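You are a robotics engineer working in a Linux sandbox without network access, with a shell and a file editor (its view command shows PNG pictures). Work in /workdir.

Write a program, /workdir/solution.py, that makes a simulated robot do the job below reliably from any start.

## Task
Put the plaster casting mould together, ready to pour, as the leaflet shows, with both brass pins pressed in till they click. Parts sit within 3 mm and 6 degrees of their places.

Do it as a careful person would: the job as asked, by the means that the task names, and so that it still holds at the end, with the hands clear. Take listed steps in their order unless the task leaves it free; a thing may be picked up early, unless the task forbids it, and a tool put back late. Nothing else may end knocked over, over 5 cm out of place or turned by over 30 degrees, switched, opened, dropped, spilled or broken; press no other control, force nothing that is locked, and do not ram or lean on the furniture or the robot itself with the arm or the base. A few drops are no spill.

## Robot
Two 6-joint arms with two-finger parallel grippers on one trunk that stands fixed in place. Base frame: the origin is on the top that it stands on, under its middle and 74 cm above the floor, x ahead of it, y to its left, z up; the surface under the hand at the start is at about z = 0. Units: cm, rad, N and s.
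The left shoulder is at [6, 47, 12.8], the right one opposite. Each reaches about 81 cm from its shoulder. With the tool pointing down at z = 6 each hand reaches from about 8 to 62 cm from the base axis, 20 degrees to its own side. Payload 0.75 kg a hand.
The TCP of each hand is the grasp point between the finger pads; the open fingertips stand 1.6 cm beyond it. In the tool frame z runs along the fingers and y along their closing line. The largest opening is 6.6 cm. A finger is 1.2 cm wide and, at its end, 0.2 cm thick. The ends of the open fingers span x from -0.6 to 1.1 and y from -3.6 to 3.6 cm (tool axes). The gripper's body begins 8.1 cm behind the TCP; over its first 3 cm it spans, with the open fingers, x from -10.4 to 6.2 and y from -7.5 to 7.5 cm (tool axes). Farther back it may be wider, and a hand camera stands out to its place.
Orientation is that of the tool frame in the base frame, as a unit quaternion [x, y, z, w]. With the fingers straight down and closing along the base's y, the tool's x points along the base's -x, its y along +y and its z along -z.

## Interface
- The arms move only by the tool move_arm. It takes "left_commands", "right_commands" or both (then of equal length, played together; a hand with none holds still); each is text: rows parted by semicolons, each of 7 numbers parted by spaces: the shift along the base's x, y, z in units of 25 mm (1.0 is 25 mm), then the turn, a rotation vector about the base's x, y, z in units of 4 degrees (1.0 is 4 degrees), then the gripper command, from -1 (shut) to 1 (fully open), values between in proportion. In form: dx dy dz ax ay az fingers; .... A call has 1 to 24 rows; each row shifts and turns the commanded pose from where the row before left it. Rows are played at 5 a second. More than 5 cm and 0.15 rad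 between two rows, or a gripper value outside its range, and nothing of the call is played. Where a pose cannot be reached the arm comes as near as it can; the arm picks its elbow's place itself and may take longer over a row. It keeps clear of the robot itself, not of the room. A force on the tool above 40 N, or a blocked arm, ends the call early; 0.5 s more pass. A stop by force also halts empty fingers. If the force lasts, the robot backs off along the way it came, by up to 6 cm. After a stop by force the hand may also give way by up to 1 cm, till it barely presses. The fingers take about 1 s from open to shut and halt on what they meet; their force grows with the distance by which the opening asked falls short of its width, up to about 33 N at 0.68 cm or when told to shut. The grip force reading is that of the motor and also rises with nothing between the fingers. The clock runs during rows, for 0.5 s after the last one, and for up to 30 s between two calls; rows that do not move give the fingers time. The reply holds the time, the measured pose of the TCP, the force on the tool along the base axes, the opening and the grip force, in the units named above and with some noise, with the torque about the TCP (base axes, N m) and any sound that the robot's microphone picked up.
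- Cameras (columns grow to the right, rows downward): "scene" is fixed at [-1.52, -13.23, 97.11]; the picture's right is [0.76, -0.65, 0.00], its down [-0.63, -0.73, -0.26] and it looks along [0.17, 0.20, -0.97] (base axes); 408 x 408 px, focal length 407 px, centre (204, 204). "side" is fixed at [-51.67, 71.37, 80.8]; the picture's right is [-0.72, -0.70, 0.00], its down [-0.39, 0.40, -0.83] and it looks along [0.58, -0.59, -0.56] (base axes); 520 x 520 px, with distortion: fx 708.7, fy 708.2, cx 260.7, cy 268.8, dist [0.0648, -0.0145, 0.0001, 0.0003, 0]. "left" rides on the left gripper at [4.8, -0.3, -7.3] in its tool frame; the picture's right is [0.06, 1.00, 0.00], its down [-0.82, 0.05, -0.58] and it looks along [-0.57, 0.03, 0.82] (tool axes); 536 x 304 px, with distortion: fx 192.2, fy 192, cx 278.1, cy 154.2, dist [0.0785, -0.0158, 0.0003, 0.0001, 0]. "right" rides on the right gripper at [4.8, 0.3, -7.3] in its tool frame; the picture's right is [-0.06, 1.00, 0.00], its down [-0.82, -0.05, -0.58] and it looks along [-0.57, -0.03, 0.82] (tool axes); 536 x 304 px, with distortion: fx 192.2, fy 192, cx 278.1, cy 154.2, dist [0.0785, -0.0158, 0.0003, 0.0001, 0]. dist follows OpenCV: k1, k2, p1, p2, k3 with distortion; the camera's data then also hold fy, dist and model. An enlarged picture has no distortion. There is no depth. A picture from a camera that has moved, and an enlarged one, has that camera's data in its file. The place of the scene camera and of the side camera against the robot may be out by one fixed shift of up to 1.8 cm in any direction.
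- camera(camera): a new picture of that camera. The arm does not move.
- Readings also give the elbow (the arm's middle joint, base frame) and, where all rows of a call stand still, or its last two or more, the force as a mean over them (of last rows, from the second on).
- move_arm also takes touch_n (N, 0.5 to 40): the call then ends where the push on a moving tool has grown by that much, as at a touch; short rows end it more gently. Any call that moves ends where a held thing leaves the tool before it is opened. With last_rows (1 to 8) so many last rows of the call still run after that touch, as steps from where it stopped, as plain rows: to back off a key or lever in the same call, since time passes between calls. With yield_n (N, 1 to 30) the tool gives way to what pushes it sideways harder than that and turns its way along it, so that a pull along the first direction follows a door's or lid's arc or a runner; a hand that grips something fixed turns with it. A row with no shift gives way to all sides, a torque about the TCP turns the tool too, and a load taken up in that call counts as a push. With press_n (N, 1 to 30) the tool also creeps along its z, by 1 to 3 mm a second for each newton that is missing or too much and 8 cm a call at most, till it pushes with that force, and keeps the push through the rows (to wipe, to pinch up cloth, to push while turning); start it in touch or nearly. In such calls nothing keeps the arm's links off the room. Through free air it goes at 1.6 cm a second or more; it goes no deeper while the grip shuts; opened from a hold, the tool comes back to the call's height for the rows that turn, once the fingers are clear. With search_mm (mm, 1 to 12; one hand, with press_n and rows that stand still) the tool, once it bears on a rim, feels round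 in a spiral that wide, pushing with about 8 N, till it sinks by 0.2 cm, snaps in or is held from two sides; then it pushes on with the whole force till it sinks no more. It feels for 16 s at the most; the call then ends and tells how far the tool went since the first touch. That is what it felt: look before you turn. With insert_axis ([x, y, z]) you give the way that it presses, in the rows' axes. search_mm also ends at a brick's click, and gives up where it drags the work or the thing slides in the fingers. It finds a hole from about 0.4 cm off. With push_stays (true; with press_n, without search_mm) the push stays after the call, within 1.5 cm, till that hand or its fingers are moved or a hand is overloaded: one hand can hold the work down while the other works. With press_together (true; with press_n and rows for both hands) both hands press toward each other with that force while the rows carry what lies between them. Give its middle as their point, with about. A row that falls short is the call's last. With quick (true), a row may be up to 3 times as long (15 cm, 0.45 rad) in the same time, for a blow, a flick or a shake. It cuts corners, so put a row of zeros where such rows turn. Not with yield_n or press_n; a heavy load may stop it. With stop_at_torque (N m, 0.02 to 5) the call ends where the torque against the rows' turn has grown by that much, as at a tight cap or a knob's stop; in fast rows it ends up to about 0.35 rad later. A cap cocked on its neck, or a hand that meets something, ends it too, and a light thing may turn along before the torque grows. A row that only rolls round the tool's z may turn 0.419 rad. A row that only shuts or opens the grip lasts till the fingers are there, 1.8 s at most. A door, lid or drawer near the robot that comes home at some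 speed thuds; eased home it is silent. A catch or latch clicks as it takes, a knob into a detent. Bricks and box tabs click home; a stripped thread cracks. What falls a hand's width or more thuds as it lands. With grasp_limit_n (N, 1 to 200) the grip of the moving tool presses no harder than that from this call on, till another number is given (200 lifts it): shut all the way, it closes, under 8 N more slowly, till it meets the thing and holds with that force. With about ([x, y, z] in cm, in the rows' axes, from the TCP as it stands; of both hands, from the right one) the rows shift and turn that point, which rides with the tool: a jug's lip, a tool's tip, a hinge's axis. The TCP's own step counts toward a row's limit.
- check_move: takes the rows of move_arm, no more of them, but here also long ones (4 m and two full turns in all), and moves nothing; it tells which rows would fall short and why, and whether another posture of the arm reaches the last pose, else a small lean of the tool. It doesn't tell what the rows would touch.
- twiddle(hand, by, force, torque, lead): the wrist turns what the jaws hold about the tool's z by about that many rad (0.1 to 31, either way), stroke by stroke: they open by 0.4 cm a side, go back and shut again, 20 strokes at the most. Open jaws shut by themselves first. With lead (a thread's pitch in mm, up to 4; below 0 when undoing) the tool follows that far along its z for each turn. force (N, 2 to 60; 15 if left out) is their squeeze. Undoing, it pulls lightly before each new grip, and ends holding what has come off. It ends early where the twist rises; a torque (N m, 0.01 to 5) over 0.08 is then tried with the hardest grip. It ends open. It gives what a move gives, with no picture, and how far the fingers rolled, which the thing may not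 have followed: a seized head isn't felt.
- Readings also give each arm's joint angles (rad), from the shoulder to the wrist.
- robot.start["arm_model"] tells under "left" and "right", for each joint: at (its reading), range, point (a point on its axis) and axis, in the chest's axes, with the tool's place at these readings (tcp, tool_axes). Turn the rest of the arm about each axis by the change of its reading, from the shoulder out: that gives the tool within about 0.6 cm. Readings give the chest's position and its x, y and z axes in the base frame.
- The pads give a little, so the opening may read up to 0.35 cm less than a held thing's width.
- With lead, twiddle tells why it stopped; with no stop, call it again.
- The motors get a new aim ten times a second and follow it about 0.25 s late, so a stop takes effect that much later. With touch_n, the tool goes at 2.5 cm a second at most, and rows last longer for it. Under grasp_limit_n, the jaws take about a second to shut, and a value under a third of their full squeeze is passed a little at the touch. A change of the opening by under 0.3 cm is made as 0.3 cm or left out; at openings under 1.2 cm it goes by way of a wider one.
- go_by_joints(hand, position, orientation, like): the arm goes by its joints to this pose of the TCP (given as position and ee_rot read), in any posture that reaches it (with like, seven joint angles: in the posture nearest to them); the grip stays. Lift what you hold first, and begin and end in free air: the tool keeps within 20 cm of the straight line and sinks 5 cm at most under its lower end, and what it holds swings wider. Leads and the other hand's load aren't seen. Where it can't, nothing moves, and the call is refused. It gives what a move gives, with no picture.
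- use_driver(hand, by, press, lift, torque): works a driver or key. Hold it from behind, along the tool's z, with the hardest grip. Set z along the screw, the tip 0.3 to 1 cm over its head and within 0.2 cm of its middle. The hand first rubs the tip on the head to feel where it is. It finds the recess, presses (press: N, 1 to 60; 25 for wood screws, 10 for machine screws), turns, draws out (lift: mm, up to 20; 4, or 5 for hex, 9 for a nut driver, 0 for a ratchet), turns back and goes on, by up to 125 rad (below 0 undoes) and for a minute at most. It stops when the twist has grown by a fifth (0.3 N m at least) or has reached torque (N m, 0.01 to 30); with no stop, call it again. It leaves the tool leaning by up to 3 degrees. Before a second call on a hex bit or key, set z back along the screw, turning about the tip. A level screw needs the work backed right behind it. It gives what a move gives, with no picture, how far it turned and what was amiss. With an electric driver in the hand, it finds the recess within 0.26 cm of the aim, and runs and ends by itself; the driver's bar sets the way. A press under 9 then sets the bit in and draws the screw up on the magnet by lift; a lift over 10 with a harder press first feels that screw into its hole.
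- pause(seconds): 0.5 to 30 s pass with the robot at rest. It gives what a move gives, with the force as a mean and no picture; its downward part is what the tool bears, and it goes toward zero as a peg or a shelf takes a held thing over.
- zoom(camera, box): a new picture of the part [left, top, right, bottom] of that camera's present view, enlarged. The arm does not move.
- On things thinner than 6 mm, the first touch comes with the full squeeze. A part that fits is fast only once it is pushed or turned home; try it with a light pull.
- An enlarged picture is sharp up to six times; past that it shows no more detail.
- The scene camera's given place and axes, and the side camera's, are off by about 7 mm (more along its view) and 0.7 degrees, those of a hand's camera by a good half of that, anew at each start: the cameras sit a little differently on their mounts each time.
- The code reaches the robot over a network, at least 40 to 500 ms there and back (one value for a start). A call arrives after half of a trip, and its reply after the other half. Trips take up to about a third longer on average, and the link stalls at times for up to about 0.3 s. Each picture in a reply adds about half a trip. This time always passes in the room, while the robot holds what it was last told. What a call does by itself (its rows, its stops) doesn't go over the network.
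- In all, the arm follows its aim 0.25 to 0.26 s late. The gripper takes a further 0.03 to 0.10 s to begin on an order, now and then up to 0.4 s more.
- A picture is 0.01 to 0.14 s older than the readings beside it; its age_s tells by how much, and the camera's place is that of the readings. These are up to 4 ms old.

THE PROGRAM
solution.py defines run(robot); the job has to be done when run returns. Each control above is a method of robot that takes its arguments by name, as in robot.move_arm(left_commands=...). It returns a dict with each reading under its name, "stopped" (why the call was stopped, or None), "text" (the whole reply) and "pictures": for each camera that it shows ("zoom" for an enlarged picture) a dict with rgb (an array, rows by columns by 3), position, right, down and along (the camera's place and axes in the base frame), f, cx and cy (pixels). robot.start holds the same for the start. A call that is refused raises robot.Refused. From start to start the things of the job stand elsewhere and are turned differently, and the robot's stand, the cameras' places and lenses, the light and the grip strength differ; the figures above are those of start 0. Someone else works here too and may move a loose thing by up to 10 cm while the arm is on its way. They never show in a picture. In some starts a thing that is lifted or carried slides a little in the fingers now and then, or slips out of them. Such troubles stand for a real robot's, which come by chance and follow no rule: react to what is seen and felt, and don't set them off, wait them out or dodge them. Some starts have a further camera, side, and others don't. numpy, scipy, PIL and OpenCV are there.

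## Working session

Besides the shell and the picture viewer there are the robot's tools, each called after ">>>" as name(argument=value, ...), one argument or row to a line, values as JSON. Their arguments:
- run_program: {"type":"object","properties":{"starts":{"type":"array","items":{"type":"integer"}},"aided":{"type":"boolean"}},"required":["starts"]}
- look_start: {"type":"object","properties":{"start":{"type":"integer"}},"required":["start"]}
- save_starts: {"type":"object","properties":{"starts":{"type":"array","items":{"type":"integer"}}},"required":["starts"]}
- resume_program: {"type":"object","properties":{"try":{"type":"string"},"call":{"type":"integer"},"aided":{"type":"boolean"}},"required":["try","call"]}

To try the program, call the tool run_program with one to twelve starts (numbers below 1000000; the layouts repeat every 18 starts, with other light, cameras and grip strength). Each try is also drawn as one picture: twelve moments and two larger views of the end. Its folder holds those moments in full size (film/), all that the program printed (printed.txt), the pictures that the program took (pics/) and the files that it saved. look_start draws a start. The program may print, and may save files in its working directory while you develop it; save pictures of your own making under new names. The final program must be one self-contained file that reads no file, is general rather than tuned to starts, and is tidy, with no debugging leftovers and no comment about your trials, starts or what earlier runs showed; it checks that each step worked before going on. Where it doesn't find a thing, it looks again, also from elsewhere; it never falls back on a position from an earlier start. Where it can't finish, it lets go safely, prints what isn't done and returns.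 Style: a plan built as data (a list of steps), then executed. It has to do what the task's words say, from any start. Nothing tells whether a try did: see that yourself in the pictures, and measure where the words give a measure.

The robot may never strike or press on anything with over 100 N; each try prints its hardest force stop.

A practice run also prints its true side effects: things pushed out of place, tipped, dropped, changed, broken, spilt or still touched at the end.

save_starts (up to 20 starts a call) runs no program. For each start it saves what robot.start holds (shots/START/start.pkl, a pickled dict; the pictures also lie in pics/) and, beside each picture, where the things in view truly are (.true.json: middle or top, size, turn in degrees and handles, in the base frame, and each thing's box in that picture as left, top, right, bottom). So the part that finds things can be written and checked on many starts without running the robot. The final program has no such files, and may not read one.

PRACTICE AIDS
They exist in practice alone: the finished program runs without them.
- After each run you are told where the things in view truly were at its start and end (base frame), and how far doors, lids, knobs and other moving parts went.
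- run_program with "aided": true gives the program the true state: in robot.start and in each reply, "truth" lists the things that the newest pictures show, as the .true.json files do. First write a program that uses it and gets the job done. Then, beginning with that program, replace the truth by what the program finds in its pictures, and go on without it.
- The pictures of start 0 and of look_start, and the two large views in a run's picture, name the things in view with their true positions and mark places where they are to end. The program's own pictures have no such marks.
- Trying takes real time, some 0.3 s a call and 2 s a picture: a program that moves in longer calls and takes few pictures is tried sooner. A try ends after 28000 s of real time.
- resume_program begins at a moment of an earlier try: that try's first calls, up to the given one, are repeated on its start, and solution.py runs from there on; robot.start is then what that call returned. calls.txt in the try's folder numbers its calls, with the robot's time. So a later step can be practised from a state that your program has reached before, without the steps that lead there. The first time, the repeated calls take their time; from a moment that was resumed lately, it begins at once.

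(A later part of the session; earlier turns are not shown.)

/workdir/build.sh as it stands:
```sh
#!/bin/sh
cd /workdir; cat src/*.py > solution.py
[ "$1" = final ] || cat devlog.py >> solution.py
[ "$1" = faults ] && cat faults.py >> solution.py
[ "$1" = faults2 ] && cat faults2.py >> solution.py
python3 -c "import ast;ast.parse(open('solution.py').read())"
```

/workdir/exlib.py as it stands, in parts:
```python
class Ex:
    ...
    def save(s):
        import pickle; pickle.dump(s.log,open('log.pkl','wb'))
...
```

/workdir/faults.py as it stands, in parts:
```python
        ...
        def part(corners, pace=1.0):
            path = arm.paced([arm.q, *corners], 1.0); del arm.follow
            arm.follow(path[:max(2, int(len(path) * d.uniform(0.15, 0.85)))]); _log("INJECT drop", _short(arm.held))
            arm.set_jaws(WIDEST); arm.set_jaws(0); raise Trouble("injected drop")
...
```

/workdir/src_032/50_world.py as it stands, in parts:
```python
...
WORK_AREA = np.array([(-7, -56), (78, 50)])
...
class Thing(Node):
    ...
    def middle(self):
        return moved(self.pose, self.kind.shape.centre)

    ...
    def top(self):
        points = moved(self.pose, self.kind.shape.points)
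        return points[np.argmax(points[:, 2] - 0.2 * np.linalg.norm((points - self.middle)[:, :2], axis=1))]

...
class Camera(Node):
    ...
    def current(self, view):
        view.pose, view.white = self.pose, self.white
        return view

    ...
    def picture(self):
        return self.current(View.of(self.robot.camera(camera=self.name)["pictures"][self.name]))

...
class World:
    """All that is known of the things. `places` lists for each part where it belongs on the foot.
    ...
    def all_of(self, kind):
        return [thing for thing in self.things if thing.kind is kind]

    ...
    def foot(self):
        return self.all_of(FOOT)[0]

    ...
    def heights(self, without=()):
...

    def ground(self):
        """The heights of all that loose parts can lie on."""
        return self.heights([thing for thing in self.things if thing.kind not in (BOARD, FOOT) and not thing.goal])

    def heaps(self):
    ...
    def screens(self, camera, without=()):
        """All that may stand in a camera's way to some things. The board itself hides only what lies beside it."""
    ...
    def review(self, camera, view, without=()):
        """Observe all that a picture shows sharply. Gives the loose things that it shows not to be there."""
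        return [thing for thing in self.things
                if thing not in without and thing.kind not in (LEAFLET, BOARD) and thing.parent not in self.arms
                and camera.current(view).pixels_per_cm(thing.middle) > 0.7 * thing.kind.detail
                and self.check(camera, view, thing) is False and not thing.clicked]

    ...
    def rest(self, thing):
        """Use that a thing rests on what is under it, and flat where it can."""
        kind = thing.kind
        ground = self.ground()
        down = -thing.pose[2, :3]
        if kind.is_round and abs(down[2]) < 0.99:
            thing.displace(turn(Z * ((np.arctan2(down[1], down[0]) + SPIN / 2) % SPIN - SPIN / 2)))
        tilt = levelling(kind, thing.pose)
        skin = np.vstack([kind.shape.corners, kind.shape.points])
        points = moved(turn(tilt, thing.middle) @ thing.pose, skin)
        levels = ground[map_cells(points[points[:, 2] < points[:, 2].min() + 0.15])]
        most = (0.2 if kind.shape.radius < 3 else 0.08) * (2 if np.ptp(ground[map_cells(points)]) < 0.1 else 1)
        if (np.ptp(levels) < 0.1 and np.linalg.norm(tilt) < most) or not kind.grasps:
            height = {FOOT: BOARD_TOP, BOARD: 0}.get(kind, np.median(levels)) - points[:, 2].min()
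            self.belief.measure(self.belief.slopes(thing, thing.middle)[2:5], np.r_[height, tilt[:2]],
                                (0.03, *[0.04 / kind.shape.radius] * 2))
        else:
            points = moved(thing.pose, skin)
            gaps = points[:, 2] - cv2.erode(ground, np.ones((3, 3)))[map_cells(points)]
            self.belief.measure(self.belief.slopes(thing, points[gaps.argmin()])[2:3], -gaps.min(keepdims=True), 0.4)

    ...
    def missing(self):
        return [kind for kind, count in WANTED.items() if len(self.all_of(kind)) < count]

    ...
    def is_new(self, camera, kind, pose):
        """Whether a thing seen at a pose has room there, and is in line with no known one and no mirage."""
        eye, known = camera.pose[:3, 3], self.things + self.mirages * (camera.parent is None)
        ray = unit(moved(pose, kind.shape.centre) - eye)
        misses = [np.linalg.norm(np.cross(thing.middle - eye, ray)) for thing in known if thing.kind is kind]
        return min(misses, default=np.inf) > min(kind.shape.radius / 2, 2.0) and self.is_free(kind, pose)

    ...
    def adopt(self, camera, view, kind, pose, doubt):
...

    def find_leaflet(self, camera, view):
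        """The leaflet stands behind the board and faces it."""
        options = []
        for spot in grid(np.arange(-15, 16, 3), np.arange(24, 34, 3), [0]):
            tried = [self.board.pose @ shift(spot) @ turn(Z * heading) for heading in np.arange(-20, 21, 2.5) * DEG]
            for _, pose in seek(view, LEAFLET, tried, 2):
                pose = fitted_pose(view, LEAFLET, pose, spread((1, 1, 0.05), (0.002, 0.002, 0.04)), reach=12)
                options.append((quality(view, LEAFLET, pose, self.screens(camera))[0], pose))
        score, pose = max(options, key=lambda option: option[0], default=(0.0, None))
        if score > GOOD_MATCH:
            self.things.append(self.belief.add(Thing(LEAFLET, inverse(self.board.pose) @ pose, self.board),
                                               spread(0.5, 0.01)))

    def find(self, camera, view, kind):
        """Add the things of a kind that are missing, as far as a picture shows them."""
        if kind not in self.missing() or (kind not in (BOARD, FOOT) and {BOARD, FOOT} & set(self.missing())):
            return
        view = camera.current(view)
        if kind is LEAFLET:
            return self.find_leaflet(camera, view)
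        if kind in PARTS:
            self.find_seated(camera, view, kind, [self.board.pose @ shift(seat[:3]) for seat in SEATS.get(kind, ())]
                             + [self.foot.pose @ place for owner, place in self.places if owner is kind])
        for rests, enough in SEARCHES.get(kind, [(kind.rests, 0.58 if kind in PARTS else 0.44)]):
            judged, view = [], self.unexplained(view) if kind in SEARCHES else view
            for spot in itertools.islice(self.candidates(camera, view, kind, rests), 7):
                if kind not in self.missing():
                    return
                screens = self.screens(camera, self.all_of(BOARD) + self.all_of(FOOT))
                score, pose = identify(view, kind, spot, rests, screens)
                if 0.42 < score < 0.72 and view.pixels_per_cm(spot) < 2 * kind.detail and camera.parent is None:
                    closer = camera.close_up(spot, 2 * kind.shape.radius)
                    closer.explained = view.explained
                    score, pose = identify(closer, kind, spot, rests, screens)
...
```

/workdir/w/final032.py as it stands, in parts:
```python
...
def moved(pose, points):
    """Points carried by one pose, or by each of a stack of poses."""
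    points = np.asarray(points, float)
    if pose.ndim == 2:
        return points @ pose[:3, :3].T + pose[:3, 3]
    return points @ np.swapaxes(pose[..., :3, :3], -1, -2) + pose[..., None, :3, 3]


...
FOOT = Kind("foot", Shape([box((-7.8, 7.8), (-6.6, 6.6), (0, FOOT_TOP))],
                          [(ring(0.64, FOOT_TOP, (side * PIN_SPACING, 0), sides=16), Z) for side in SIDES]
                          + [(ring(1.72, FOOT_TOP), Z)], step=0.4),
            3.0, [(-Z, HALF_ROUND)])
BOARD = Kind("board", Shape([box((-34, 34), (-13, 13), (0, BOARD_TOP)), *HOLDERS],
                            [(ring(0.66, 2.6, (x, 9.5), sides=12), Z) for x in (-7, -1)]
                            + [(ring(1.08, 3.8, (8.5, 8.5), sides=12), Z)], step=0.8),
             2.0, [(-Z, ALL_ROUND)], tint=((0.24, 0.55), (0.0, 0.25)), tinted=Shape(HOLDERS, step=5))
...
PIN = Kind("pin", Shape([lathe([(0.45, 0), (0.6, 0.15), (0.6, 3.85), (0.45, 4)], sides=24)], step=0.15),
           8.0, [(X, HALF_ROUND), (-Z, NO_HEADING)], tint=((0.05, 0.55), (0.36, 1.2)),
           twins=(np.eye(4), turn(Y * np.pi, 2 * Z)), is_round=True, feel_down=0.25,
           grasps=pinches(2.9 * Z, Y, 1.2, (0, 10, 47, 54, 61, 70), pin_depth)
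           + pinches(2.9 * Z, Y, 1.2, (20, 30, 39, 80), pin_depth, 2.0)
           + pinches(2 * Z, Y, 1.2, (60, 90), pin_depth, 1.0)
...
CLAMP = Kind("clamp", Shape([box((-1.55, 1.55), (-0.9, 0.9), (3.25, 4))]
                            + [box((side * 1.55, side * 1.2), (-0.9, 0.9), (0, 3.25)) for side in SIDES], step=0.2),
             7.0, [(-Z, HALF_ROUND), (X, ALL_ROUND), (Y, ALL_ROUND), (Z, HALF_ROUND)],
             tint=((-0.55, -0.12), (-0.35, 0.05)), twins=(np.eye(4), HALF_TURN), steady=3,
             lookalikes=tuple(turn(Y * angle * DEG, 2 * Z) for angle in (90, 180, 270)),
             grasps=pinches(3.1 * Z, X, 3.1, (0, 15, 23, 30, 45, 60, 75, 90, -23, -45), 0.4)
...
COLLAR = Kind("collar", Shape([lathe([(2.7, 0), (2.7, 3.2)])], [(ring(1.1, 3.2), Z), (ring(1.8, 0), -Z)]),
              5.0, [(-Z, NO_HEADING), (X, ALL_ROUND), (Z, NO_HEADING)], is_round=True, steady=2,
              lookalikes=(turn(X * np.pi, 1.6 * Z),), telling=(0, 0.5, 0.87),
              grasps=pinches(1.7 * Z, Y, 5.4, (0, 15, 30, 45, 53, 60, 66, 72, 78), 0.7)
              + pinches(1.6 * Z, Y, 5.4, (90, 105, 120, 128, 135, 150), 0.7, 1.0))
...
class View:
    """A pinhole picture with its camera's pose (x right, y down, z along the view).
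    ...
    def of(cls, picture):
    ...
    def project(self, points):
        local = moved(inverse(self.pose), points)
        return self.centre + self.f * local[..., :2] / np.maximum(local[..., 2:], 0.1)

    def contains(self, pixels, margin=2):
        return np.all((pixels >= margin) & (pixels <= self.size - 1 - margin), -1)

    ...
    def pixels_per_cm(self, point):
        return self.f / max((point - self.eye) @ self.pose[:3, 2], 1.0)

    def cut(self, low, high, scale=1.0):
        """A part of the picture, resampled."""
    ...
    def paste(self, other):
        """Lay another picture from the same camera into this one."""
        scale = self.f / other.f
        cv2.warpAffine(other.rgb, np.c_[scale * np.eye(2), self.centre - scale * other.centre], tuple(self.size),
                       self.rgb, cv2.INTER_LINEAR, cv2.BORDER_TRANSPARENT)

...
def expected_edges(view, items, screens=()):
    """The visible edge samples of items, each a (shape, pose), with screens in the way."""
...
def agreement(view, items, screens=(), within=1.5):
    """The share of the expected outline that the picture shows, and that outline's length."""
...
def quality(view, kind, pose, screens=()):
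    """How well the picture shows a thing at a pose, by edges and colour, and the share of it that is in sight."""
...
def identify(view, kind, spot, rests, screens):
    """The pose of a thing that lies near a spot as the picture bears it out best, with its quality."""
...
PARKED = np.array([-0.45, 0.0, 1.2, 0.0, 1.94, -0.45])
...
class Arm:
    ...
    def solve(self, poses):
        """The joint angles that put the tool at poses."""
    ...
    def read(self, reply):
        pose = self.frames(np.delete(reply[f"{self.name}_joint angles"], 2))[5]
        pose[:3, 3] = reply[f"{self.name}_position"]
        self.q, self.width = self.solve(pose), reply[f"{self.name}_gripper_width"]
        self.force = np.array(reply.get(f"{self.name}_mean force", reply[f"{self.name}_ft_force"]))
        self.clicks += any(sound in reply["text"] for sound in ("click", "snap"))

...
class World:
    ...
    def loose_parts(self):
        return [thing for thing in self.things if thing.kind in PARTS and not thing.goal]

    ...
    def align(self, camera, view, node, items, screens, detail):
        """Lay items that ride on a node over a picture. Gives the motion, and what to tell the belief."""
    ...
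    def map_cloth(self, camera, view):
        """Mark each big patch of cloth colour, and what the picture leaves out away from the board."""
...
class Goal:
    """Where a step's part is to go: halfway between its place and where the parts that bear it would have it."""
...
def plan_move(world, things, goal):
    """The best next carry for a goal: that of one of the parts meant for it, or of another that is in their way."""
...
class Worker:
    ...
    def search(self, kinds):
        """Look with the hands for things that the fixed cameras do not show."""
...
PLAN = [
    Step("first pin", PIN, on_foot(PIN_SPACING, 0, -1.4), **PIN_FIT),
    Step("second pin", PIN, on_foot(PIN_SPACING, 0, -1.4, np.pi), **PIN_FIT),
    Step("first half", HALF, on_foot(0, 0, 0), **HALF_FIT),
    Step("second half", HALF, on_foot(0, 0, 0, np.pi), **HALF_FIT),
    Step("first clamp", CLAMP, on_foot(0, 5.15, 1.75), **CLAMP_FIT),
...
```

```bash
cd /workdir; ls shots | head -3; ls runs/032_start366/pics | grep -v json | tail -24 | tr '\n' ' '; ls runs/032_start366/pics | head -8
python3 - <<'E'
p='src/50_world.py'
s=open(p).read()
s=s.replace('''    def ground(self):
        """The heights of all that loose parts can lie on."""
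        return self.heights([thing for thing in self.things if thing.kind not in (BOARD, FOOT) and not thing.goal])
''','''    def ground(self, part=None):
        """The heights of all that loose parts can lie on. For a part that is high enough, the collar counts too."""
        perches = [collar for collar in self.all_of(COLLAR) if part and collar.top[2] < part.bottom + 1]
        return self.heights([thing for thing in self.things
                             if thing.kind not in (BOARD, FOOT) and not thing.goal and thing not in perches])
''')
s=s.replace('''        kind = thing.kind
        ground = self.ground()
        down =''','''        kind, ground = thing.kind, self.ground(thing)
        down =''')
s=s.replace('''    def find_leaflet(self, camera, view):''','''    def find_perched(self, camera, view, kind):
        """Add a small part that a picture clearly shows lying on top of the loose collar."""
        for collar in self.all_of(COLLAR):
            spot = np.r_[collar.middle[:2], collar.top[2]]
            if kind in self.missing() and not collar.goal and view.contains(view.project(spot[None]))[0]:
                score, pose = identify(view, kind, spot, kind.rests, self.screens(camera, [collar]))
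                is_on = score > 0.62 and np.linalg.norm((moved(pose, kind.shape.centre) - spot)[:2]) < 2.7
                if is_on and self.is_new(camera, kind, pose):
                    self.rest(self.adopt(camera, view, kind, pose, 1.0))

    def find_leaflet(self, camera, view):''')
s=s.replace('''                             + [self.foot.pose @ place for owner, place in self.places if owner is kind])
''','''                             + [self.foot.pose @ place for owner, place in self.places if owner is kind])
        if kind in (PIN, CLAMP):
            self.find_perched(camera, view, kind)
''')
open(p,'w').write(s)
E
grep -n "\.ground()" src/*.py; cat src/*.py > w/trial.py
cat > t54.py <<'E'
import sys, glob, json, pickle, re, time, numpy as np, importlib.util
from PIL import Image
spec=importlib.util.spec_from_file_location('S',sys.argv[1]); S=importlib.util.module_from_spec(spec); sys.modules['S']=S; spec.loader.exec_module(S)
d=sys.argv[2]
files=sorted(glob.glob(d+'/pics/*.png'),key=lambda f:int(re.search(r'/(\d+)_',f[len(d):])[1]))
def load(f):
    j=json.load(open(f[:-3]+'json')); j['rgb']=np.array(Image.open(f).convert('RGB')); return j
scenes=[k for k,f in enumerate(files) if f.endswith('_scene.png') and k+5<len(files) and all('zoom' in g for g in files[k+1:k+5])]
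start=pickle.load(open(sorted(glob.glob('shots/*/start.pkl'))[0],'rb'))
class R: pass
for k in [scenes[i] for i in map(int,sys.argv[3:])]:
    r=R(); r.start=dict(start); r.start['pictures']=dict(start['pictures']); r.start['pictures']['scene']=load(files[k]); r.start['pictures'].pop('side',None)
    queue=iter(files[k+1:])
    r.camera=lambda camera: {'pictures':{camera:load(files[k])}}
    r.zoom=lambda camera,box: {'pictures':{'zoom':load(next(queue))}}
    w=S.World(r,[(s.kind,s.place) for s in S.PLAN])
    for a in w.arms: a.q=S.PARKED.copy()
    cam=w.fixed[0]
    view=cam.picture(); detail=view.pixels_per_cm(np.r_[S.WORK_AREA.mean(0),0]); whole=view.cut((0,0),view.size,8.5/detail)
    for f in files[k+1:]:
        if 'zoom' not in f: break
        whole.paste(cam.current(S.View.of(load(f))))
    cam.close_up=lambda *a: cam.current(whole)
    ident=S.identify
    def spy(view,kind,spot,rests,screens):
        out=ident(view,kind,spot,rests,screens)
        if sys._getframe(1).f_code.co_name=='find_perched': print('   perch',kind.name,round(out[0],2))
        return out
    S.identify=spy
    t=time.time()
    for kind in w.missing(): w.find(cam,whole,kind)
    S.identify=ident
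    print(files[k],'missing',[x.name for x in w.missing()],round(time.time()-t,1))
    for th in w.things:
        if th.kind in (S.PIN,S.COLLAR,S.FOOT,S.CLAMP): print('  ',th.kind.name,th.middle.round(1),th.pose[:3,2].round(2))
    print('   review:',[t.kind.name for t in w.review(cam,whole)])
E
python3 t54.py w/trial.py runs/032_start366 0 -1 -2 -5
```

```text
0
1
10
931_right.png 935_right.png 937_right.png 941_left.png 944_right.png 946_scene.png 947_zoom.png 948_zoom.png 949_zoom.png 950_zoom.png 951_zoom.png 952_zoom.png 953_zoom.png 954_zoom.png 955_zoom.png 956_side.png 957_zoom.png 958_zoom.png 959_zoom.png 960_zoom.png 961_zoom.png 963_right.png 964_right.png 965_right.png 000_left.json
000_left.png
000_right.json
000_right.png
000_scene.json
000_scene.png
000_side.json
000_side.png
   perch clamp 0.14
   perch pin 0.14
runs/032_start366/pics/008_scene.png missing ['pin'] 31.4
   foot [55.1 -8.9  2.6] [ 0. -0.  1.]
   collar [45.3  9.4  2.9] [ 0.2  -0.2   0.96]
   clamp [ 41.3 -27.5   3.2] [-0.  0.  1.]
   clamp [ 39.8 -48.3   0.9] [-0.41 -0.91  0.01]
   pin [43.2 15.2  1.8] [-0.63  0.77  0.  ]
   review: []
   perch clamp 0.2
   perch pin 0.81
runs/032_start366/pics/946_scene.png missing [] 40.8
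   foot [55.3 -9.1  2.6] [ 0. -0.  1.]
   collar [45.7  9.2  2.9] [ 0.18 -0.19  0.97]
   clamp [ 41.6 -27.6   3.2] [-0.  0.  1.]
   clamp [ 40.1 -48.5   0.9] [-0.42 -0.91  0.01]
   pin [55.3 -3.6  4.6] [-0.01  0.    1.  ]
   pin [46.5  8.8  5.2] [0.94 0.34 0.02]
   review: ['foot']
   perch clamp 0.21
   perch pin 0.83
runs/032_start366/pics/885_scene.png missing [] 33.5
   foot [55.4 -9.   2.6] [ 0. -0.  1.]
   collar [45.7  9.3  2.9] [ 0.19 -0.2   0.96]
   clamp [ 41.7 -27.5   3.2] [-0.  0.  1.]
   clamp [ 40.2 -48.3   0.9] [-0.42 -0.91  0.01]
   pin [55.3 -3.6  4.6] [-0.01 -0.    1.  ]
   pin [46.6  8.9  5.1] [0.94 0.35 0.  ]
   review: ['foot']
   perch clamp 0.24
   perch pin 0.88
runs/032_start366/pics/730_scene.png missing [] 31.7
   foot [55.3 -9.1  2.6] [0. 0. 1.]
   collar [45.9  8.9  2.8] [ 0.   -0.01  1.  ]
   clamp [ 41.6 -27.6   3.2] [-0.01  0.    1.  ]
   clamp [ 40.1 -48.5   0.9] [-0.42 -0.91  0.  ]
   pin [55.2 -3.6  4.6] [-0.01  0.01  1.  ]
   pin [46.5  8.8  5. ] [0.94 0.35 0.  ]
   review: ['foot']
```

```bash
cd /workdir; python3 - <<'E'
p='src/50_world.py'
s=open(p).read()
s=s.replace('''    def ground(self, part=None):
        """The heights of all that loose parts can lie on. For a part that is high enough, the collar counts too."""
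        perches = [collar for collar in self.all_of(COLLAR) if part and collar.top[2] < part.bottom + 1]
''','''    def ground(self, part):
        """The heights of all that a loose part can lie on: the collar too, if the part is high enough for that."""
        perches = [collar for collar in self.all_of(COLLAR) if collar.top[2] < part.bottom + 1]
''')
open(p,'w').write(s)
E
grep -n "ground(" src/*.py; cat src/*.py > w/trial.py
cat >> t54.py <<'E'
    loose=[t for t in w.loose_parts() if t.kind is S.PIN and t.bottom>3]
    if loose:
        for a in w.arms: a.calibrated=True
        w.map_cloth(cam,whole)
        for st in S.PLAN[:2]:
            tr=S.plan_move(w,loose,S.Goal(st,w.foot,[])); print('   plan',st.name,tr.cost,tr.arm and tr.arm.name,len(tr.stops))
E
nproc
(python3 t54.py w/final032.py runs/032_start366 0 -1 > w/o_old.txt 2>&1 &
python3 t54.py w/trial.py runs/032_start366 -1 -5 > w/o_new.txt 2>&1 &
for s in 360 361 362 363 364 365; do python3 t54.py w/trial.py runs/032_start$s 0 > w/o_$s.txt 2>&1 & done; wait
for s in 367 368 369 374 375; do python3 t54.py w/trial.py runs/032_start$s 0 > w/o_$s.txt 2>&1 & done; wait)
cat w/o_old.txt w/o_new.txt; grep -h "perch\|missing\|Error" w/o_3[67]?.txt
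```

```text
src/50_world.py:204:    def ground(self, part):
src/50_world.py:366:        kind, ground = thing.kind, self.ground(thing)
2
runs/032_start366/pics/008_scene.png missing ['pin'] 169.3
   foot [55.1 -8.9  2.6] [ 0. -0.  1.]
   collar [45.3  9.4  2.9] [ 0.2  -0.2   0.96]
   clamp [ 41.3 -27.5   3.2] [-0.  0.  1.]
   clamp [ 39.8 -48.3   0.9] [-0.41 -0.91  0.01]
   pin [43.2 15.2  1.8] [-0.63  0.77  0.  ]
   review: []
runs/032_start366/pics/946_scene.png missing ['pin'] 35.9
   foot [55.3 -9.1  2.6] [ 0. -0.  1.]
   collar [45.6  9.2  2.9] [ 0.18 -0.19  0.97]
   clamp [ 41.6 -27.6   3.2] [-0.  0.  1.]
   clamp [ 40.1 -48.5   0.9] [-0.42 -0.91  0.01]
   pin [55.2 -3.6  4.6] [-0.01  0.    1.  ]
   review: ['foot']
   perch clamp 0.2
   perch pin 0.81
runs/032_start366/pics/946_scene.png missing [] 170.5
   foot [55.3 -9.1  2.6] [ 0. -0.  1.]
   collar [45.7  9.2  2.9] [ 0.18 -0.19  0.97]
   clamp [ 41.6 -27.6   3.2] [-0.  0.  1.]
   clamp [ 40.1 -48.5   0.9] [-0.42 -0.91  0.01]
   pin [55.3 -3.6  4.6] [-0.01  0.    1.  ]
   pin [46.5  8.8  5.2] [0.94 0.34 0.02]
   review: ['foot']
   plan first pin 5.647326917784257 left 0
   plan second pin 7.562262893817838 right 0
   perch clamp 0.24
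   perch pin 0.88
runs/032_start366/pics/730_scene.png missing [] 31.6
   foot [55.3 -9.1  2.6] [0. 0. 1.]
   collar [45.9  8.9  2.8] [ 0.   -0.01  1.  ]
   clamp [ 41.6 -27.6   3.2] [-0.01  0.    1.  ]
   clamp [ 40.1 -48.5   0.9] [-0.42 -0.91  0.  ]
   pin [55.2 -3.6  4.6] [-0.01  0.01  1.  ]
   pin [46.5  8.8  5. ] [0.94 0.35 0.  ]
   review: ['foot']
   plan first pin 4.504650176232522 left 0
   plan second pin 12.088900785092479 left 1
   perch clamp 0.0
   perch pin 0.0
runs/032_start360/pics/008_scene.png missing [] 154.5
   perch clamp 0.0
   perch pin 0.24
runs/032_start361/pics/009_scene.png missing [] 163.6
   perch clamp 0.0
   perch pin 0.0
runs/032_start362/pics/008_scene.png missing [] 178.3
   perch clamp 0.17
   perch pin 0.0
runs/032_start363/pics/008_scene.png missing [] 176.2
   perch clamp 0.0
   perch pin 0.0
runs/032_start364/pics/008_scene.png missing [] 162.6
   perch clamp 0.0
   perch pin 0.0
runs/032_start365/pics/008_scene.png missing [] 173.7
   perch clamp 0.13
   perch pin 0.0
runs/032_start367/pics/008_scene.png missing [] 114.9
   perch clamp 0.13
   perch pin 0.0
runs/032_start368/pics/008_scene.png missing [] 111.0
   perch clamp 0.0
   perch pin 0.0
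runs/032_start369/pics/006_scene.png missing [] 118.5
   perch clamp 0.14
   perch pin 0.0
runs/032_start374/pics/008_scene.png missing [] 111.9
   perch clamp 0.21
   perch pin 0.0
runs/032_start375/pics/008_scene.png missing [] 109.1
```

```bash
cd /workdir; sed -e "s/^    loose=.*/    loose=[]/" t54.py > t55.py; python3 - <<'E'
s=open('/workdir/t55.py').read()
s=s.replace("    print('   review:'","""    sc=w.screens(cam,[w.foot]); m,news=w.align(cam,whole,w.foot,[w.foot.item],sc,S.FOOT.detail)
    print('   foot',S.quality(whole,S.FOOT,m@w.foot.pose,sc),news[2].round(3),news[2]@np.linalg.solve(news[1],news[2]))
    print('   review:'""")
open('/workdir/t55.py','w').write(s)
E
python3 t55.py w/trial.py runs/032_start366 -1 & python3 t55.py w/trial.py runs/032_start366 0 > w/o0.txt; wait; cat w/o0.txt
```

```text
   perch clamp 0.2
   perch pin 0.81
runs/032_start366/pics/946_scene.png missing [] 47.6
   foot [55.3 -9.1  2.6] [ 0. -0.  1.]
   collar [45.7  9.2  2.9] [ 0.18 -0.19  0.97]
   clamp [ 41.6 -27.6   3.2] [-0.  0.  1.]
   clamp [ 40.1 -48.5   0.9] [-0.42 -0.91  0.01]
   pin [55.3 -3.6  4.6] [-0.01  0.    1.  ]
   pin [46.5  8.8  5.2] [0.94 0.34 0.02]
   foot (np.float64(0.2632061167300618), np.float64(0.9836065573770492)) [ 0.101  0.064  0.023  0.    -0.     0.001] 7.104090149939237
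   review: ['foot']
   perch clamp 0.14
   perch pin 0.14
runs/032_start366/pics/008_scene.png missing ['pin'] 41.7
   foot [55.1 -8.9  2.6] [ 0. -0.  1.]
   collar [45.3  9.4  2.9] [ 0.2  -0.2   0.96]
   clamp [ 41.3 -27.5   3.2] [-0.  0.  1.]
   clamp [ 39.8 -48.3   0.9] [-0.41 -0.91  0.01]
   pin [43.2 15.2  1.8] [-0.63  0.77  0.  ]
   foot (np.float64(0.9187186785017389), np.float64(1.0)) [ 0.    -0.001  0.057  0.     0.001 -0.   ] 0.2666169999185582
   review: []
```

```bash
cd /workdir; python3 - <<'E'
s=open('/workdir/t55.py').read()
s=s.replace("    for kind in w.missing(): w.find(cam,whole,kind)","""    for kind in w.missing():
        w.find(cam,whole,kind)
        print('  after',kind.name,w.foot.middle.round(2),np.round(S.quality(cam.current(whole),S.FOOT,w.foot.pose,w.screens(cam,[w.foot])),2),np.round(S.agreement(cam.current(whole),[w.foot.item],w.screens(cam,[w.foot])),2),cam.pose[:3,3].round(2),cam.white)
    import cv2
    e=S.expected_edges(cam.current(whole),[w.foot.item],w.screens(cam,[w.foot])); px=whole.project(e.points); im=np.ascontiguousarray(whole.rgb).astype(np.uint8).copy()
    lo=(px.min(0)-25).astype(int); hi=(px.max(0)+25).astype(int); im=cv2.resize(im[lo[1]:hi[1],lo[0]:hi[0]],None,fx=4,fy=4,interpolation=cv2.INTER_CUBIC)
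    for p in px: cv2.circle(im,tuple(((p-lo+0.5)*4-0.5).astype(int).tolist()),1,(0,255,0),-1)
    Image.fromarray(im).save('w/footfit.png')""")
open('/workdir/t56.py','w').write(s)
E
python3 t56.py w/trial.py runs/032_start366 -1
```

```text
  after foot [56.07 -9.13  2.6 ] [0.92 1.  ] [  0.93 836.03] [ 64.43 -15.87 101.16] [145. 125.  99.]
  after board [55.27 -9.08  2.59] [0.89 1.  ] [  0.92 833.19] [ 64.52 -15.88 101.4 ] [145. 125.  99.]
  after leaflet [55.27 -9.08  2.59] [0.89 1.  ] [  0.92 833.19] [ 64.52 -15.88 101.4 ] [145. 125.  99.]
  after funnel [55.24 -9.14  2.59] [0.89 1.  ] [  0.92 833.03] [ 64.5  -15.88 101.43] [145. 125.  99.]
  after half [55.24 -9.14  2.59] [0.89 1.  ] [  0.92 833.13] [ 64.51 -15.87 101.41] [145. 125.  99.]
  after collar [55.2  -9.1   2.59] [0.89 1.  ] [  0.92 832.76] [ 64.5  -15.9  101.45] [145. 125.  99.]
   perch clamp 0.2
  after clamp [55.32 -9.07  2.59] [0.89 1.  ] [  0.92 832.73] [ 64.52 -15.9  101.46] [145. 125.  99.]
   perch pin 0.81
  after pin [55.33 -9.08  2.59] [0.9  0.97] [  0.93 814.7 ] [ 64.52 -15.9  101.45] [145. 125.  99.]
runs/032_start366/pics/946_scene.png missing [] 33.1
   foot [55.3 -9.1  2.6] [ 0. -0.  1.]
   collar [45.7  9.2  2.9] [ 0.18 -0.19  0.97]
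   clamp [ 41.6 -27.6   3.2] [-0.  0.  1.]
   clamp [ 40.1 -48.5   0.9] [-0.42 -0.91  0.01]
   pin [55.3 -3.6  4.6] [-0.01  0.    1.  ]
   pin [46.5  8.8  5.2] [0.94 0.34 0.02]
   foot (np.float64(0.2632061167300618), np.float64(0.9836065573770492)) [ 0.101  0.064  0.023  0.    -0.     0.001] 7.104090149939237
   review: ['foot']
```

View /workdir/w/footfit.png

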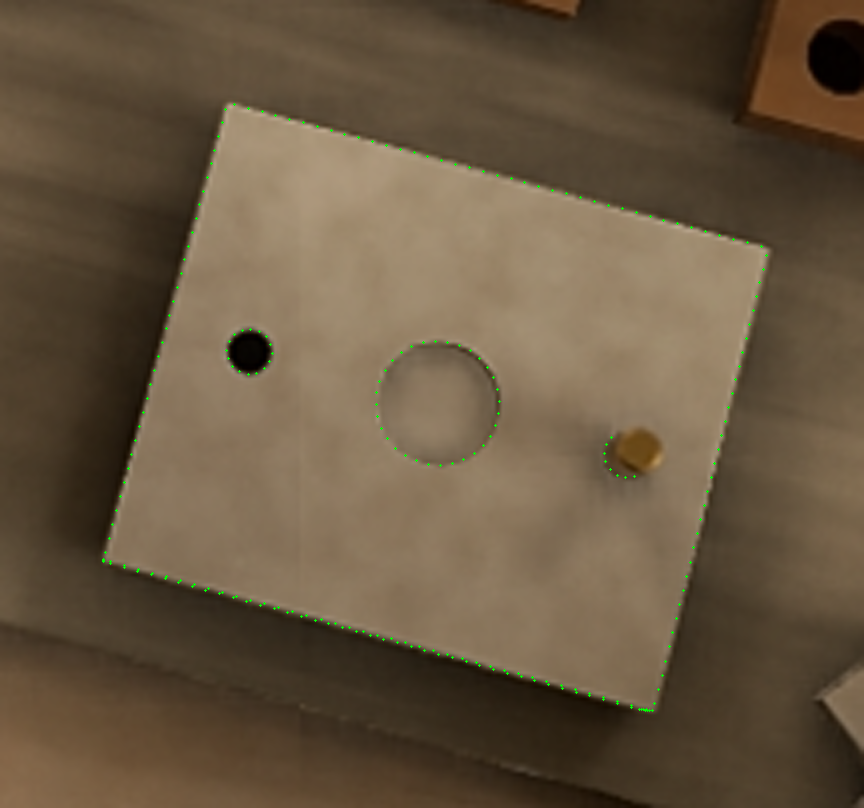

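```bash
cd /workdir; sed -n 165,300p src/30_vision.py; for d in runs/031_start*; do echo $d $(grep -ci "forget foot\|adopt foot\|found foot" $d/log.txt); done; grep -i "foot" runs/031_start349/log.txt | head -12 | cut -c1-170
```

```text
    between = 0.5 * (before - after) / np.minimum(before - 2 * mid + after, -1e-6)
    return offsets[1:-1] + np.clip(between, -0.5, 0.5) * (offsets[1] - offsets[0]), trust


def agreement(view, items, screens=(), within=1.5):
    """The share of the expected outline that the picture shows, and that outline's length."""
    edges = expected_edges(view, items, screens)
    if len(edges.points) < 5:
        return 0.0, 0.0
    found, trust = edge_peaks(view, edges, 2 * within + 1, 1.0)
    hits = np.max(trust * np.exp(-0.5 * (found / within) ** 2), axis=1)
    return np.average(hits, weights=edges.weights), edges.weights.sum()


def tint_spots(view, shape, pose, screens=()):
    """Pixels on a posed shape, and pixels close round it."""
    eye = moved(inverse(pose), view.eye)
    round_it = shape.outer[~shape.hides(eye, eye + 3 * (shape.outer - eye), grow=0.25)]
    spots = (moved(pose, local) for local in (shape.inner, round_it))
    return [view.project(points[in_sight(view, points, screens)]) for points in spots]


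def quality(view, kind, pose, screens=()):
    """How well the picture shows a thing at a pose, by edges and colour, and the share of it that is in sight."""
    within = np.clip(0.1 * view.pixels_per_cm(moved(pose, kind.shape.centre)), 1.0, 2.0)
    edge_score, length = agreement(view, [(kind.shape, pose)], screens, within)
    seen = in_sight(view, moved(pose, kind.shape.inner), screens).mean()
    if length < 15 or not seen:
        return 0.0, 0.0
    on, beside = tint_spots(view, kind.tinted, pose, screens)
    if view.white is None or not kind.tint_weight or not len(on) or not len(beside):
        return edge_score, seen
    fill, spill = (sample(view.likeness(kind.tint), spots[None]).mean() for spots in (on, beside))
    return (edge_score + kind.tint_weight * (fill - SPILL * spill)) / (1 + kind.tint_weight), seen


def twisted(twist, about):
    """The rigid motion of a shift and a turn about a point."""
    return shift(twist[:3]) @ turn(twist[3:], about)


def pixel_slopes(view, edges, about):
    """How far each edge sample moves along its normal for each part of a twist about a point."""
    local = moved(inverse(view.pose), edges.points)
    lean = np.sum(edges.normals * local[:, :2], 1) / local[:, 2]
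    pull = np.c_[edges.normals, -lean] @ view.pose[:3, :3].T * (view.f / local[:, 2:])
    return np.c_[pull, np.cross(edges.points - about, pull)]


@dataclass
class Fit:
    """The twist that lays a shape closest on a picture's edges, and the one to believe, with its covariance."""
    closest: np.ndarray
    twist: np.ndarray
    covariance: np.ndarray


def fit(view, items, doubt, about, screens=(), start=np.zeros(6), reach=10):
    """Twist items about a point till their edges lie on those of a picture.

    `doubt` is the covariance of the twist beforehand, and edges are sought within `reach` pixels of `start`.
    """
    basis = np.linalg.cholesky(doubt)
    state, normal, pull = np.linalg.solve(basis, start), np.zeros((6, 6)), np.zeros(6)
    for reach in [r for r in (12, 8, 5) if r <= reach] + [3.5, 2.5]:
        blur = 1.0 if reach < 6 else 1.5 if reach < 10 else 2.2
        motion = twisted(basis @ state, about)
        edges = expected_edges(view, [(shape, motion @ pose) for shape, pose in items], screens)
        if len(edges.points) < 4:
            break
        slope, before = pixel_slopes(view, edges, moved(motion, about)) @ basis, state
        found, trust = edge_peaks(view, edges, reach + blur, blur)
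        for width in reach * np.array([0.7, 0.55, 0.42, 0.33, 0.26, 0.26]):
            near = trust * np.exp(-0.5 * ((found - (slope @ (state - before))[:, None]) / width) ** 2)
            total = near.sum(1)
            target = np.sum(near * found, 1) / (total + 1e-9) + slope @ before
            weighted = slope.T * (edges.weights / 12 * total / (total + 0.3) / max(0.5 * width, 0.5) ** 2)
            normal, pull = weighted @ slope, weighted @ target
            state = np.linalg.solve(normal + np.eye(6), pull)
        normal, pull = (term / (1 + edges.weights.sum() / 12 / MOST_EVIDENCE) for term in (normal, pull))
    covariance = np.linalg.inv(normal + np.eye(6))
    return Fit(basis @ state, basis @ covariance @ pull, basis @ covariance @ basis.T)


def fitted_pose(view, kind, pose, doubt, screens=(), reach=8):
    about = moved(pose, kind.shape.centre)
    return twisted(fit(view, [(kind.shape, pose)], doubt, about, screens, reach=reach).closest, about) @ pose


def spread(shifts, turns):
    """The covariance of a twist whose parts are independent."""
    return np.diag(np.r_[np.broadcast_to(shifts, 3), np.broadcast_to(turns, 3)] ** 2)


# ------------------------------------------------------------------ searching a picture

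HEADINGS = 12
SPILL = 0.7


def heading_maps(view):
    """For each edge direction, how clearly the picture shows such an edge at each pixel."""
    gx, gy = view.slopes(1.0)
    xx, xy, yy = (np.einsum("ijk,ijk->ij", a, b) for a, b in ((gx, gx), (gx, gy), (gy, gy)))
    strength = np.hypot(xx - yy, 2 * xy) + 1e-9
    cos, sin, strength = (xx - yy) / strength, 2 * xy / strength, strength / (strength + 0.1 ** 2)
    angles = np.arange(HEADINGS, dtype=np.float32)[:, None, None] * np.float32(2 * np.pi / HEADINGS)
    return strength * (np.maximum(cos * np.cos(angles) + sin * np.sin(angles), 0) ** 2 - 0.25) / np.float32(0.75)


def slide(maps, layers, pixels, reach):
    """The mean of the maps' layers over some pixels, for each shift of up to `reach` pixels."""
    windows = np.lib.stride_tricks.sliding_window_view(maps, (2 * reach + 1,) * 2, axis=(1, 2))
    col, row = np.clip(np.round(pixels).astype(int) - reach, 0, np.array(windows.shape[2:0:-1]) - 1).T
    return windows[layers, row, col].mean(0)


def slide_edges(maps, edges, reach, most=90):
    """How well edges match for each shift. Edges of all directions count nearly alike, however long they are."""
    headings = np.round(np.arctan2(*edges.normals.T[::-1]) * HEADINGS / np.pi).astype(int) % HEADINGS
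    lengths = np.convolve(np.tile(np.bincount(headings, edges.weights, HEADINGS), 3), np.ones(3), "same")
    running = np.cumsum(edges.weights / (lengths[HEADINGS + headings] + 0.1 * edges.weights.sum()))
    pick = np.searchsorted(running, (np.arange(most) + 0.5) / most * running[-1])
    return slide(maps, headings[pick], edges.pixels[pick], reach)


def register(view, items, doubt, about, screens, detail):
    """Fit items to a picture from as many first guesses as their doubt calls for, and give the best fit."""
    def posed(twist):
        return [(shape, twisted(twist, about) @ pose) for shape, pose in items]

    def wander_in(picture, covariance):
        slope = pixel_slopes(picture, expected_edges(picture, items, screens), about)
        return 3 * np.sqrt(np.mean(np.sum(slope @ covariance * slope, 1)))

    across, scale = np.c_[view.pose[:3, :2].T, np.zeros((2, 3))], view.pixels_per_cm(about)
runs/031_start313 1
runs/031_start333 1
runs/031_start336 1
runs/031_start337 1
runs/031_start338 1
runs/031_start339 1
runs/031_start340 1
runs/031_start343 1
runs/031_start346 1
runs/031_start348 1
runs/031_start349 1
runs/031_start351 1
  11    7.1     identify foot [58.5 -6.6  0.8] 0.79
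  11    7.1     o3 scene foot True q0.80 seen1.00 d0 mm [ 0. -0. -0.] deg [-0. -0. -0.] sd [0.7 0.5 3.6]
  11    7.1     adopt foot@[58.6 -6.5  2.5] tilt 1
  14   38.8     o14 left foot True q0.73 seen1.00 d6 mm [ 0.9 -6.4 18.9] deg [-4.   4.4  3.8] sd [0.4 0.8 0.9]
  18   53.4     o16 left foot True q0.88 seen1.00 d1 mm [ 0.9  3.8 -3.2] deg [0.6 0.5 0.4] sd [0.3 0.4 0.7]
  22   68.8     o23 left foot True q0.86 seen1.00 d0 mm [-0.2 -0.4  0.3] deg [-0.1  0.  -0. ] sd [0.3 0.3 0.5]
  24   71.5     o29 left foot True q0.88 seen1.00 d0 mm [-0.   0.2  0.1] deg [0. 0. 0.] sd [0.3 0.3 0.4]
  28   83.8     o34 right foot True q0.81 seen1.00 d12 mm [-4.7  4.2 12.4] deg [ 4.   0.1 -1.7] sd [0.4 0.5 1. ]
  31   92.3     o36 right foot True q0.89 seen1.00 d4 mm [ 1.9 -4.9 -1.3] deg [ 0.2 -0.2 -0.8] sd [0.4 0.5 0.6]
  35  106.6     o42 right foot True q0.86 seen0.98 d0 mm [0.2 0.1 0.1] deg [ 0.  -0.1  0. ] sd [0.3 0.3 0.5]
  37  109.9     o48 right foot True q0.92 seen0.98 d0 mm [-0.  -0.3 -0. ] deg [-0.  0.  0.] sd [0.2 0.3 0.4]
  42  126.0     o53 right foot True q0.78 seen0.38 d1 mm [-0.2  0.4 -0.3] deg [ 0.1 -0.1  0. ] sd [0.3 0.3 0.4]
```

```bash
cd /workdir; sed -n 300,335p src/30_vision.py; echo; grep -h "scene foot False\|side foot False" runs/03[1]*/log.txt runs/02[4-8]*/log.txt | wc -l;  grep -h "scene foot True" runs/031*/log.txt runs/02[4-8]*/log.txt | wc -l; grep -c "adopt foot" runs/02[4-8]*/log.txt | grep -v ":1$"; grep "scene foot False" runs/031*/log.txt runs/02[6-8]*/log.txt | cut -c1-150 | head -20
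```

```text
    across, scale = np.c_[view.pose[:3, :2].T, np.zeros((2, 3))], view.pixels_per_cm(about)
    sideways = across @ doubt @ across.T
    gain, wander = doubt @ across.T @ np.linalg.inv(sideways), 3 * np.sqrt(np.linalg.eigvalsh(sideways)[-1])
    pixels = view.project(np.vstack([moved(pose, shape.corners) for shape, pose in items]))
    part = view.cut(pixels.min(0) - wander * scale - 30, pixels.max(0) + wander * scale + 30, min(1, 20 / scale))
    slides = wander * scale > 10 and wander * detail > 3
    rest = doubt - gain @ across @ doubt if slides else doubt
    starts = [np.zeros(6)]
    if wander_in(part, rest) > 6:
        starts += list(np.random.default_rng(0).multivariate_normal(starts[0], 1.5 * rest, 10, check_valid="ignore"))
    if slides:
        extent = np.linalg.norm(expected_edges(view, items, screens).points - about, axis=1).max()
        patch, inside = view.patch(about, wander + 1.4 * extent, detail)
        maps, reach = heading_maps(patch) * inside, int(wander * detail)
        shifts = grid(*[np.arange(-reach, reach + 1) / detail] * 2)[:, ::-1]
        odds = 0.01 * np.sum(shifts @ np.linalg.inv(sideways) * shifts, 1)
    best = (-np.inf, None)
    for start in starts:
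        if slides and len((edges := expected_edges(patch, posed(start), screens)).points):
            start = start + gain @ shifts[np.argmax(slide_edges(maps, edges, reach).ravel() - odds)]
        found = fit(part, items, doubt, about, screens, start, 8 if slides else min(wander_in(part, doubt) + 3, 12))
        score = agreement(part, posed(found.closest), screens)[0] if len(starts) > 1 else 1.0
        best = max(best, (score - 0.004 * found.twist @ np.linalg.solve(doubt, found.twist), found), key=lambda e: e[0])
        if best[0] > 0.82:
            break
    return best[1]


def resting_poses(kind, rests, step):
    """The poses in which a thing lies on the plane z = 0 with its middle over the origin."""
    for down, headings in rests:
        lying = turn(swing(np.array(down, float), -Z)) @ shift(-kind.shape.centre)
        lying[2, 3] -= moved(lying, kind.shape.corners)[:, 2].min()
        for heading in np.linspace(0, headings, max(1, round(headings / step)), endpoint=False):
            yield turn(Z * heading) @ lying


24
1356
```

```bash
cd /workdir; sh build.sh final; awk 'length>120' solution.py; diff w/final032.py solution.py; grep -n "devlog\|truth\|open(" solution.py
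```

```text
1313,1315c1313,1317
<     def ground(self):
<         """The heights of all that loose parts can lie on."""
<         return self.heights([thing for thing in self.things if thing.kind not in (BOARD, FOOT) and not thing.goal])
---
>     def ground(self, part):
>         """The heights of all that a loose part can lie on: the collar too, if the part is high enough for that."""
>         perches = [collar for collar in self.all_of(COLLAR) if collar.top[2] < part.bottom + 1]
>         return self.heights([thing for thing in self.things
>                              if thing.kind not in (BOARD, FOOT) and not thing.goal and thing not in perches])
1473,1474c1475
<         kind = thing.kind
<         ground = self.ground()
---
>         kind, ground = thing.kind, self.ground(thing)
1588a1590,1599
>     def find_perched(self, camera, view, kind):
>         """Add a small part that a picture clearly shows lying on top of the loose collar."""
>         for collar in self.all_of(COLLAR):
>             spot = np.r_[collar.middle[:2], collar.top[2]]
>             if kind in self.missing() and not collar.goal and view.contains(view.project(spot[None]))[0]:
>                 score, pose = identify(view, kind, spot, kind.rests, self.screens(camera, [collar]))
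>                 is_on = score > 0.62 and np.linalg.norm((moved(pose, kind.shape.centre) - spot)[:2]) < 2.7
>                 if is_on and self.is_new(camera, kind, pose):
>                     self.rest(self.adopt(camera, view, kind, pose, 1.0))
> 
1611a1623,1624
>         if kind in (PIN, CLAMP):
>             self.find_perched(camera, view, kind)
```

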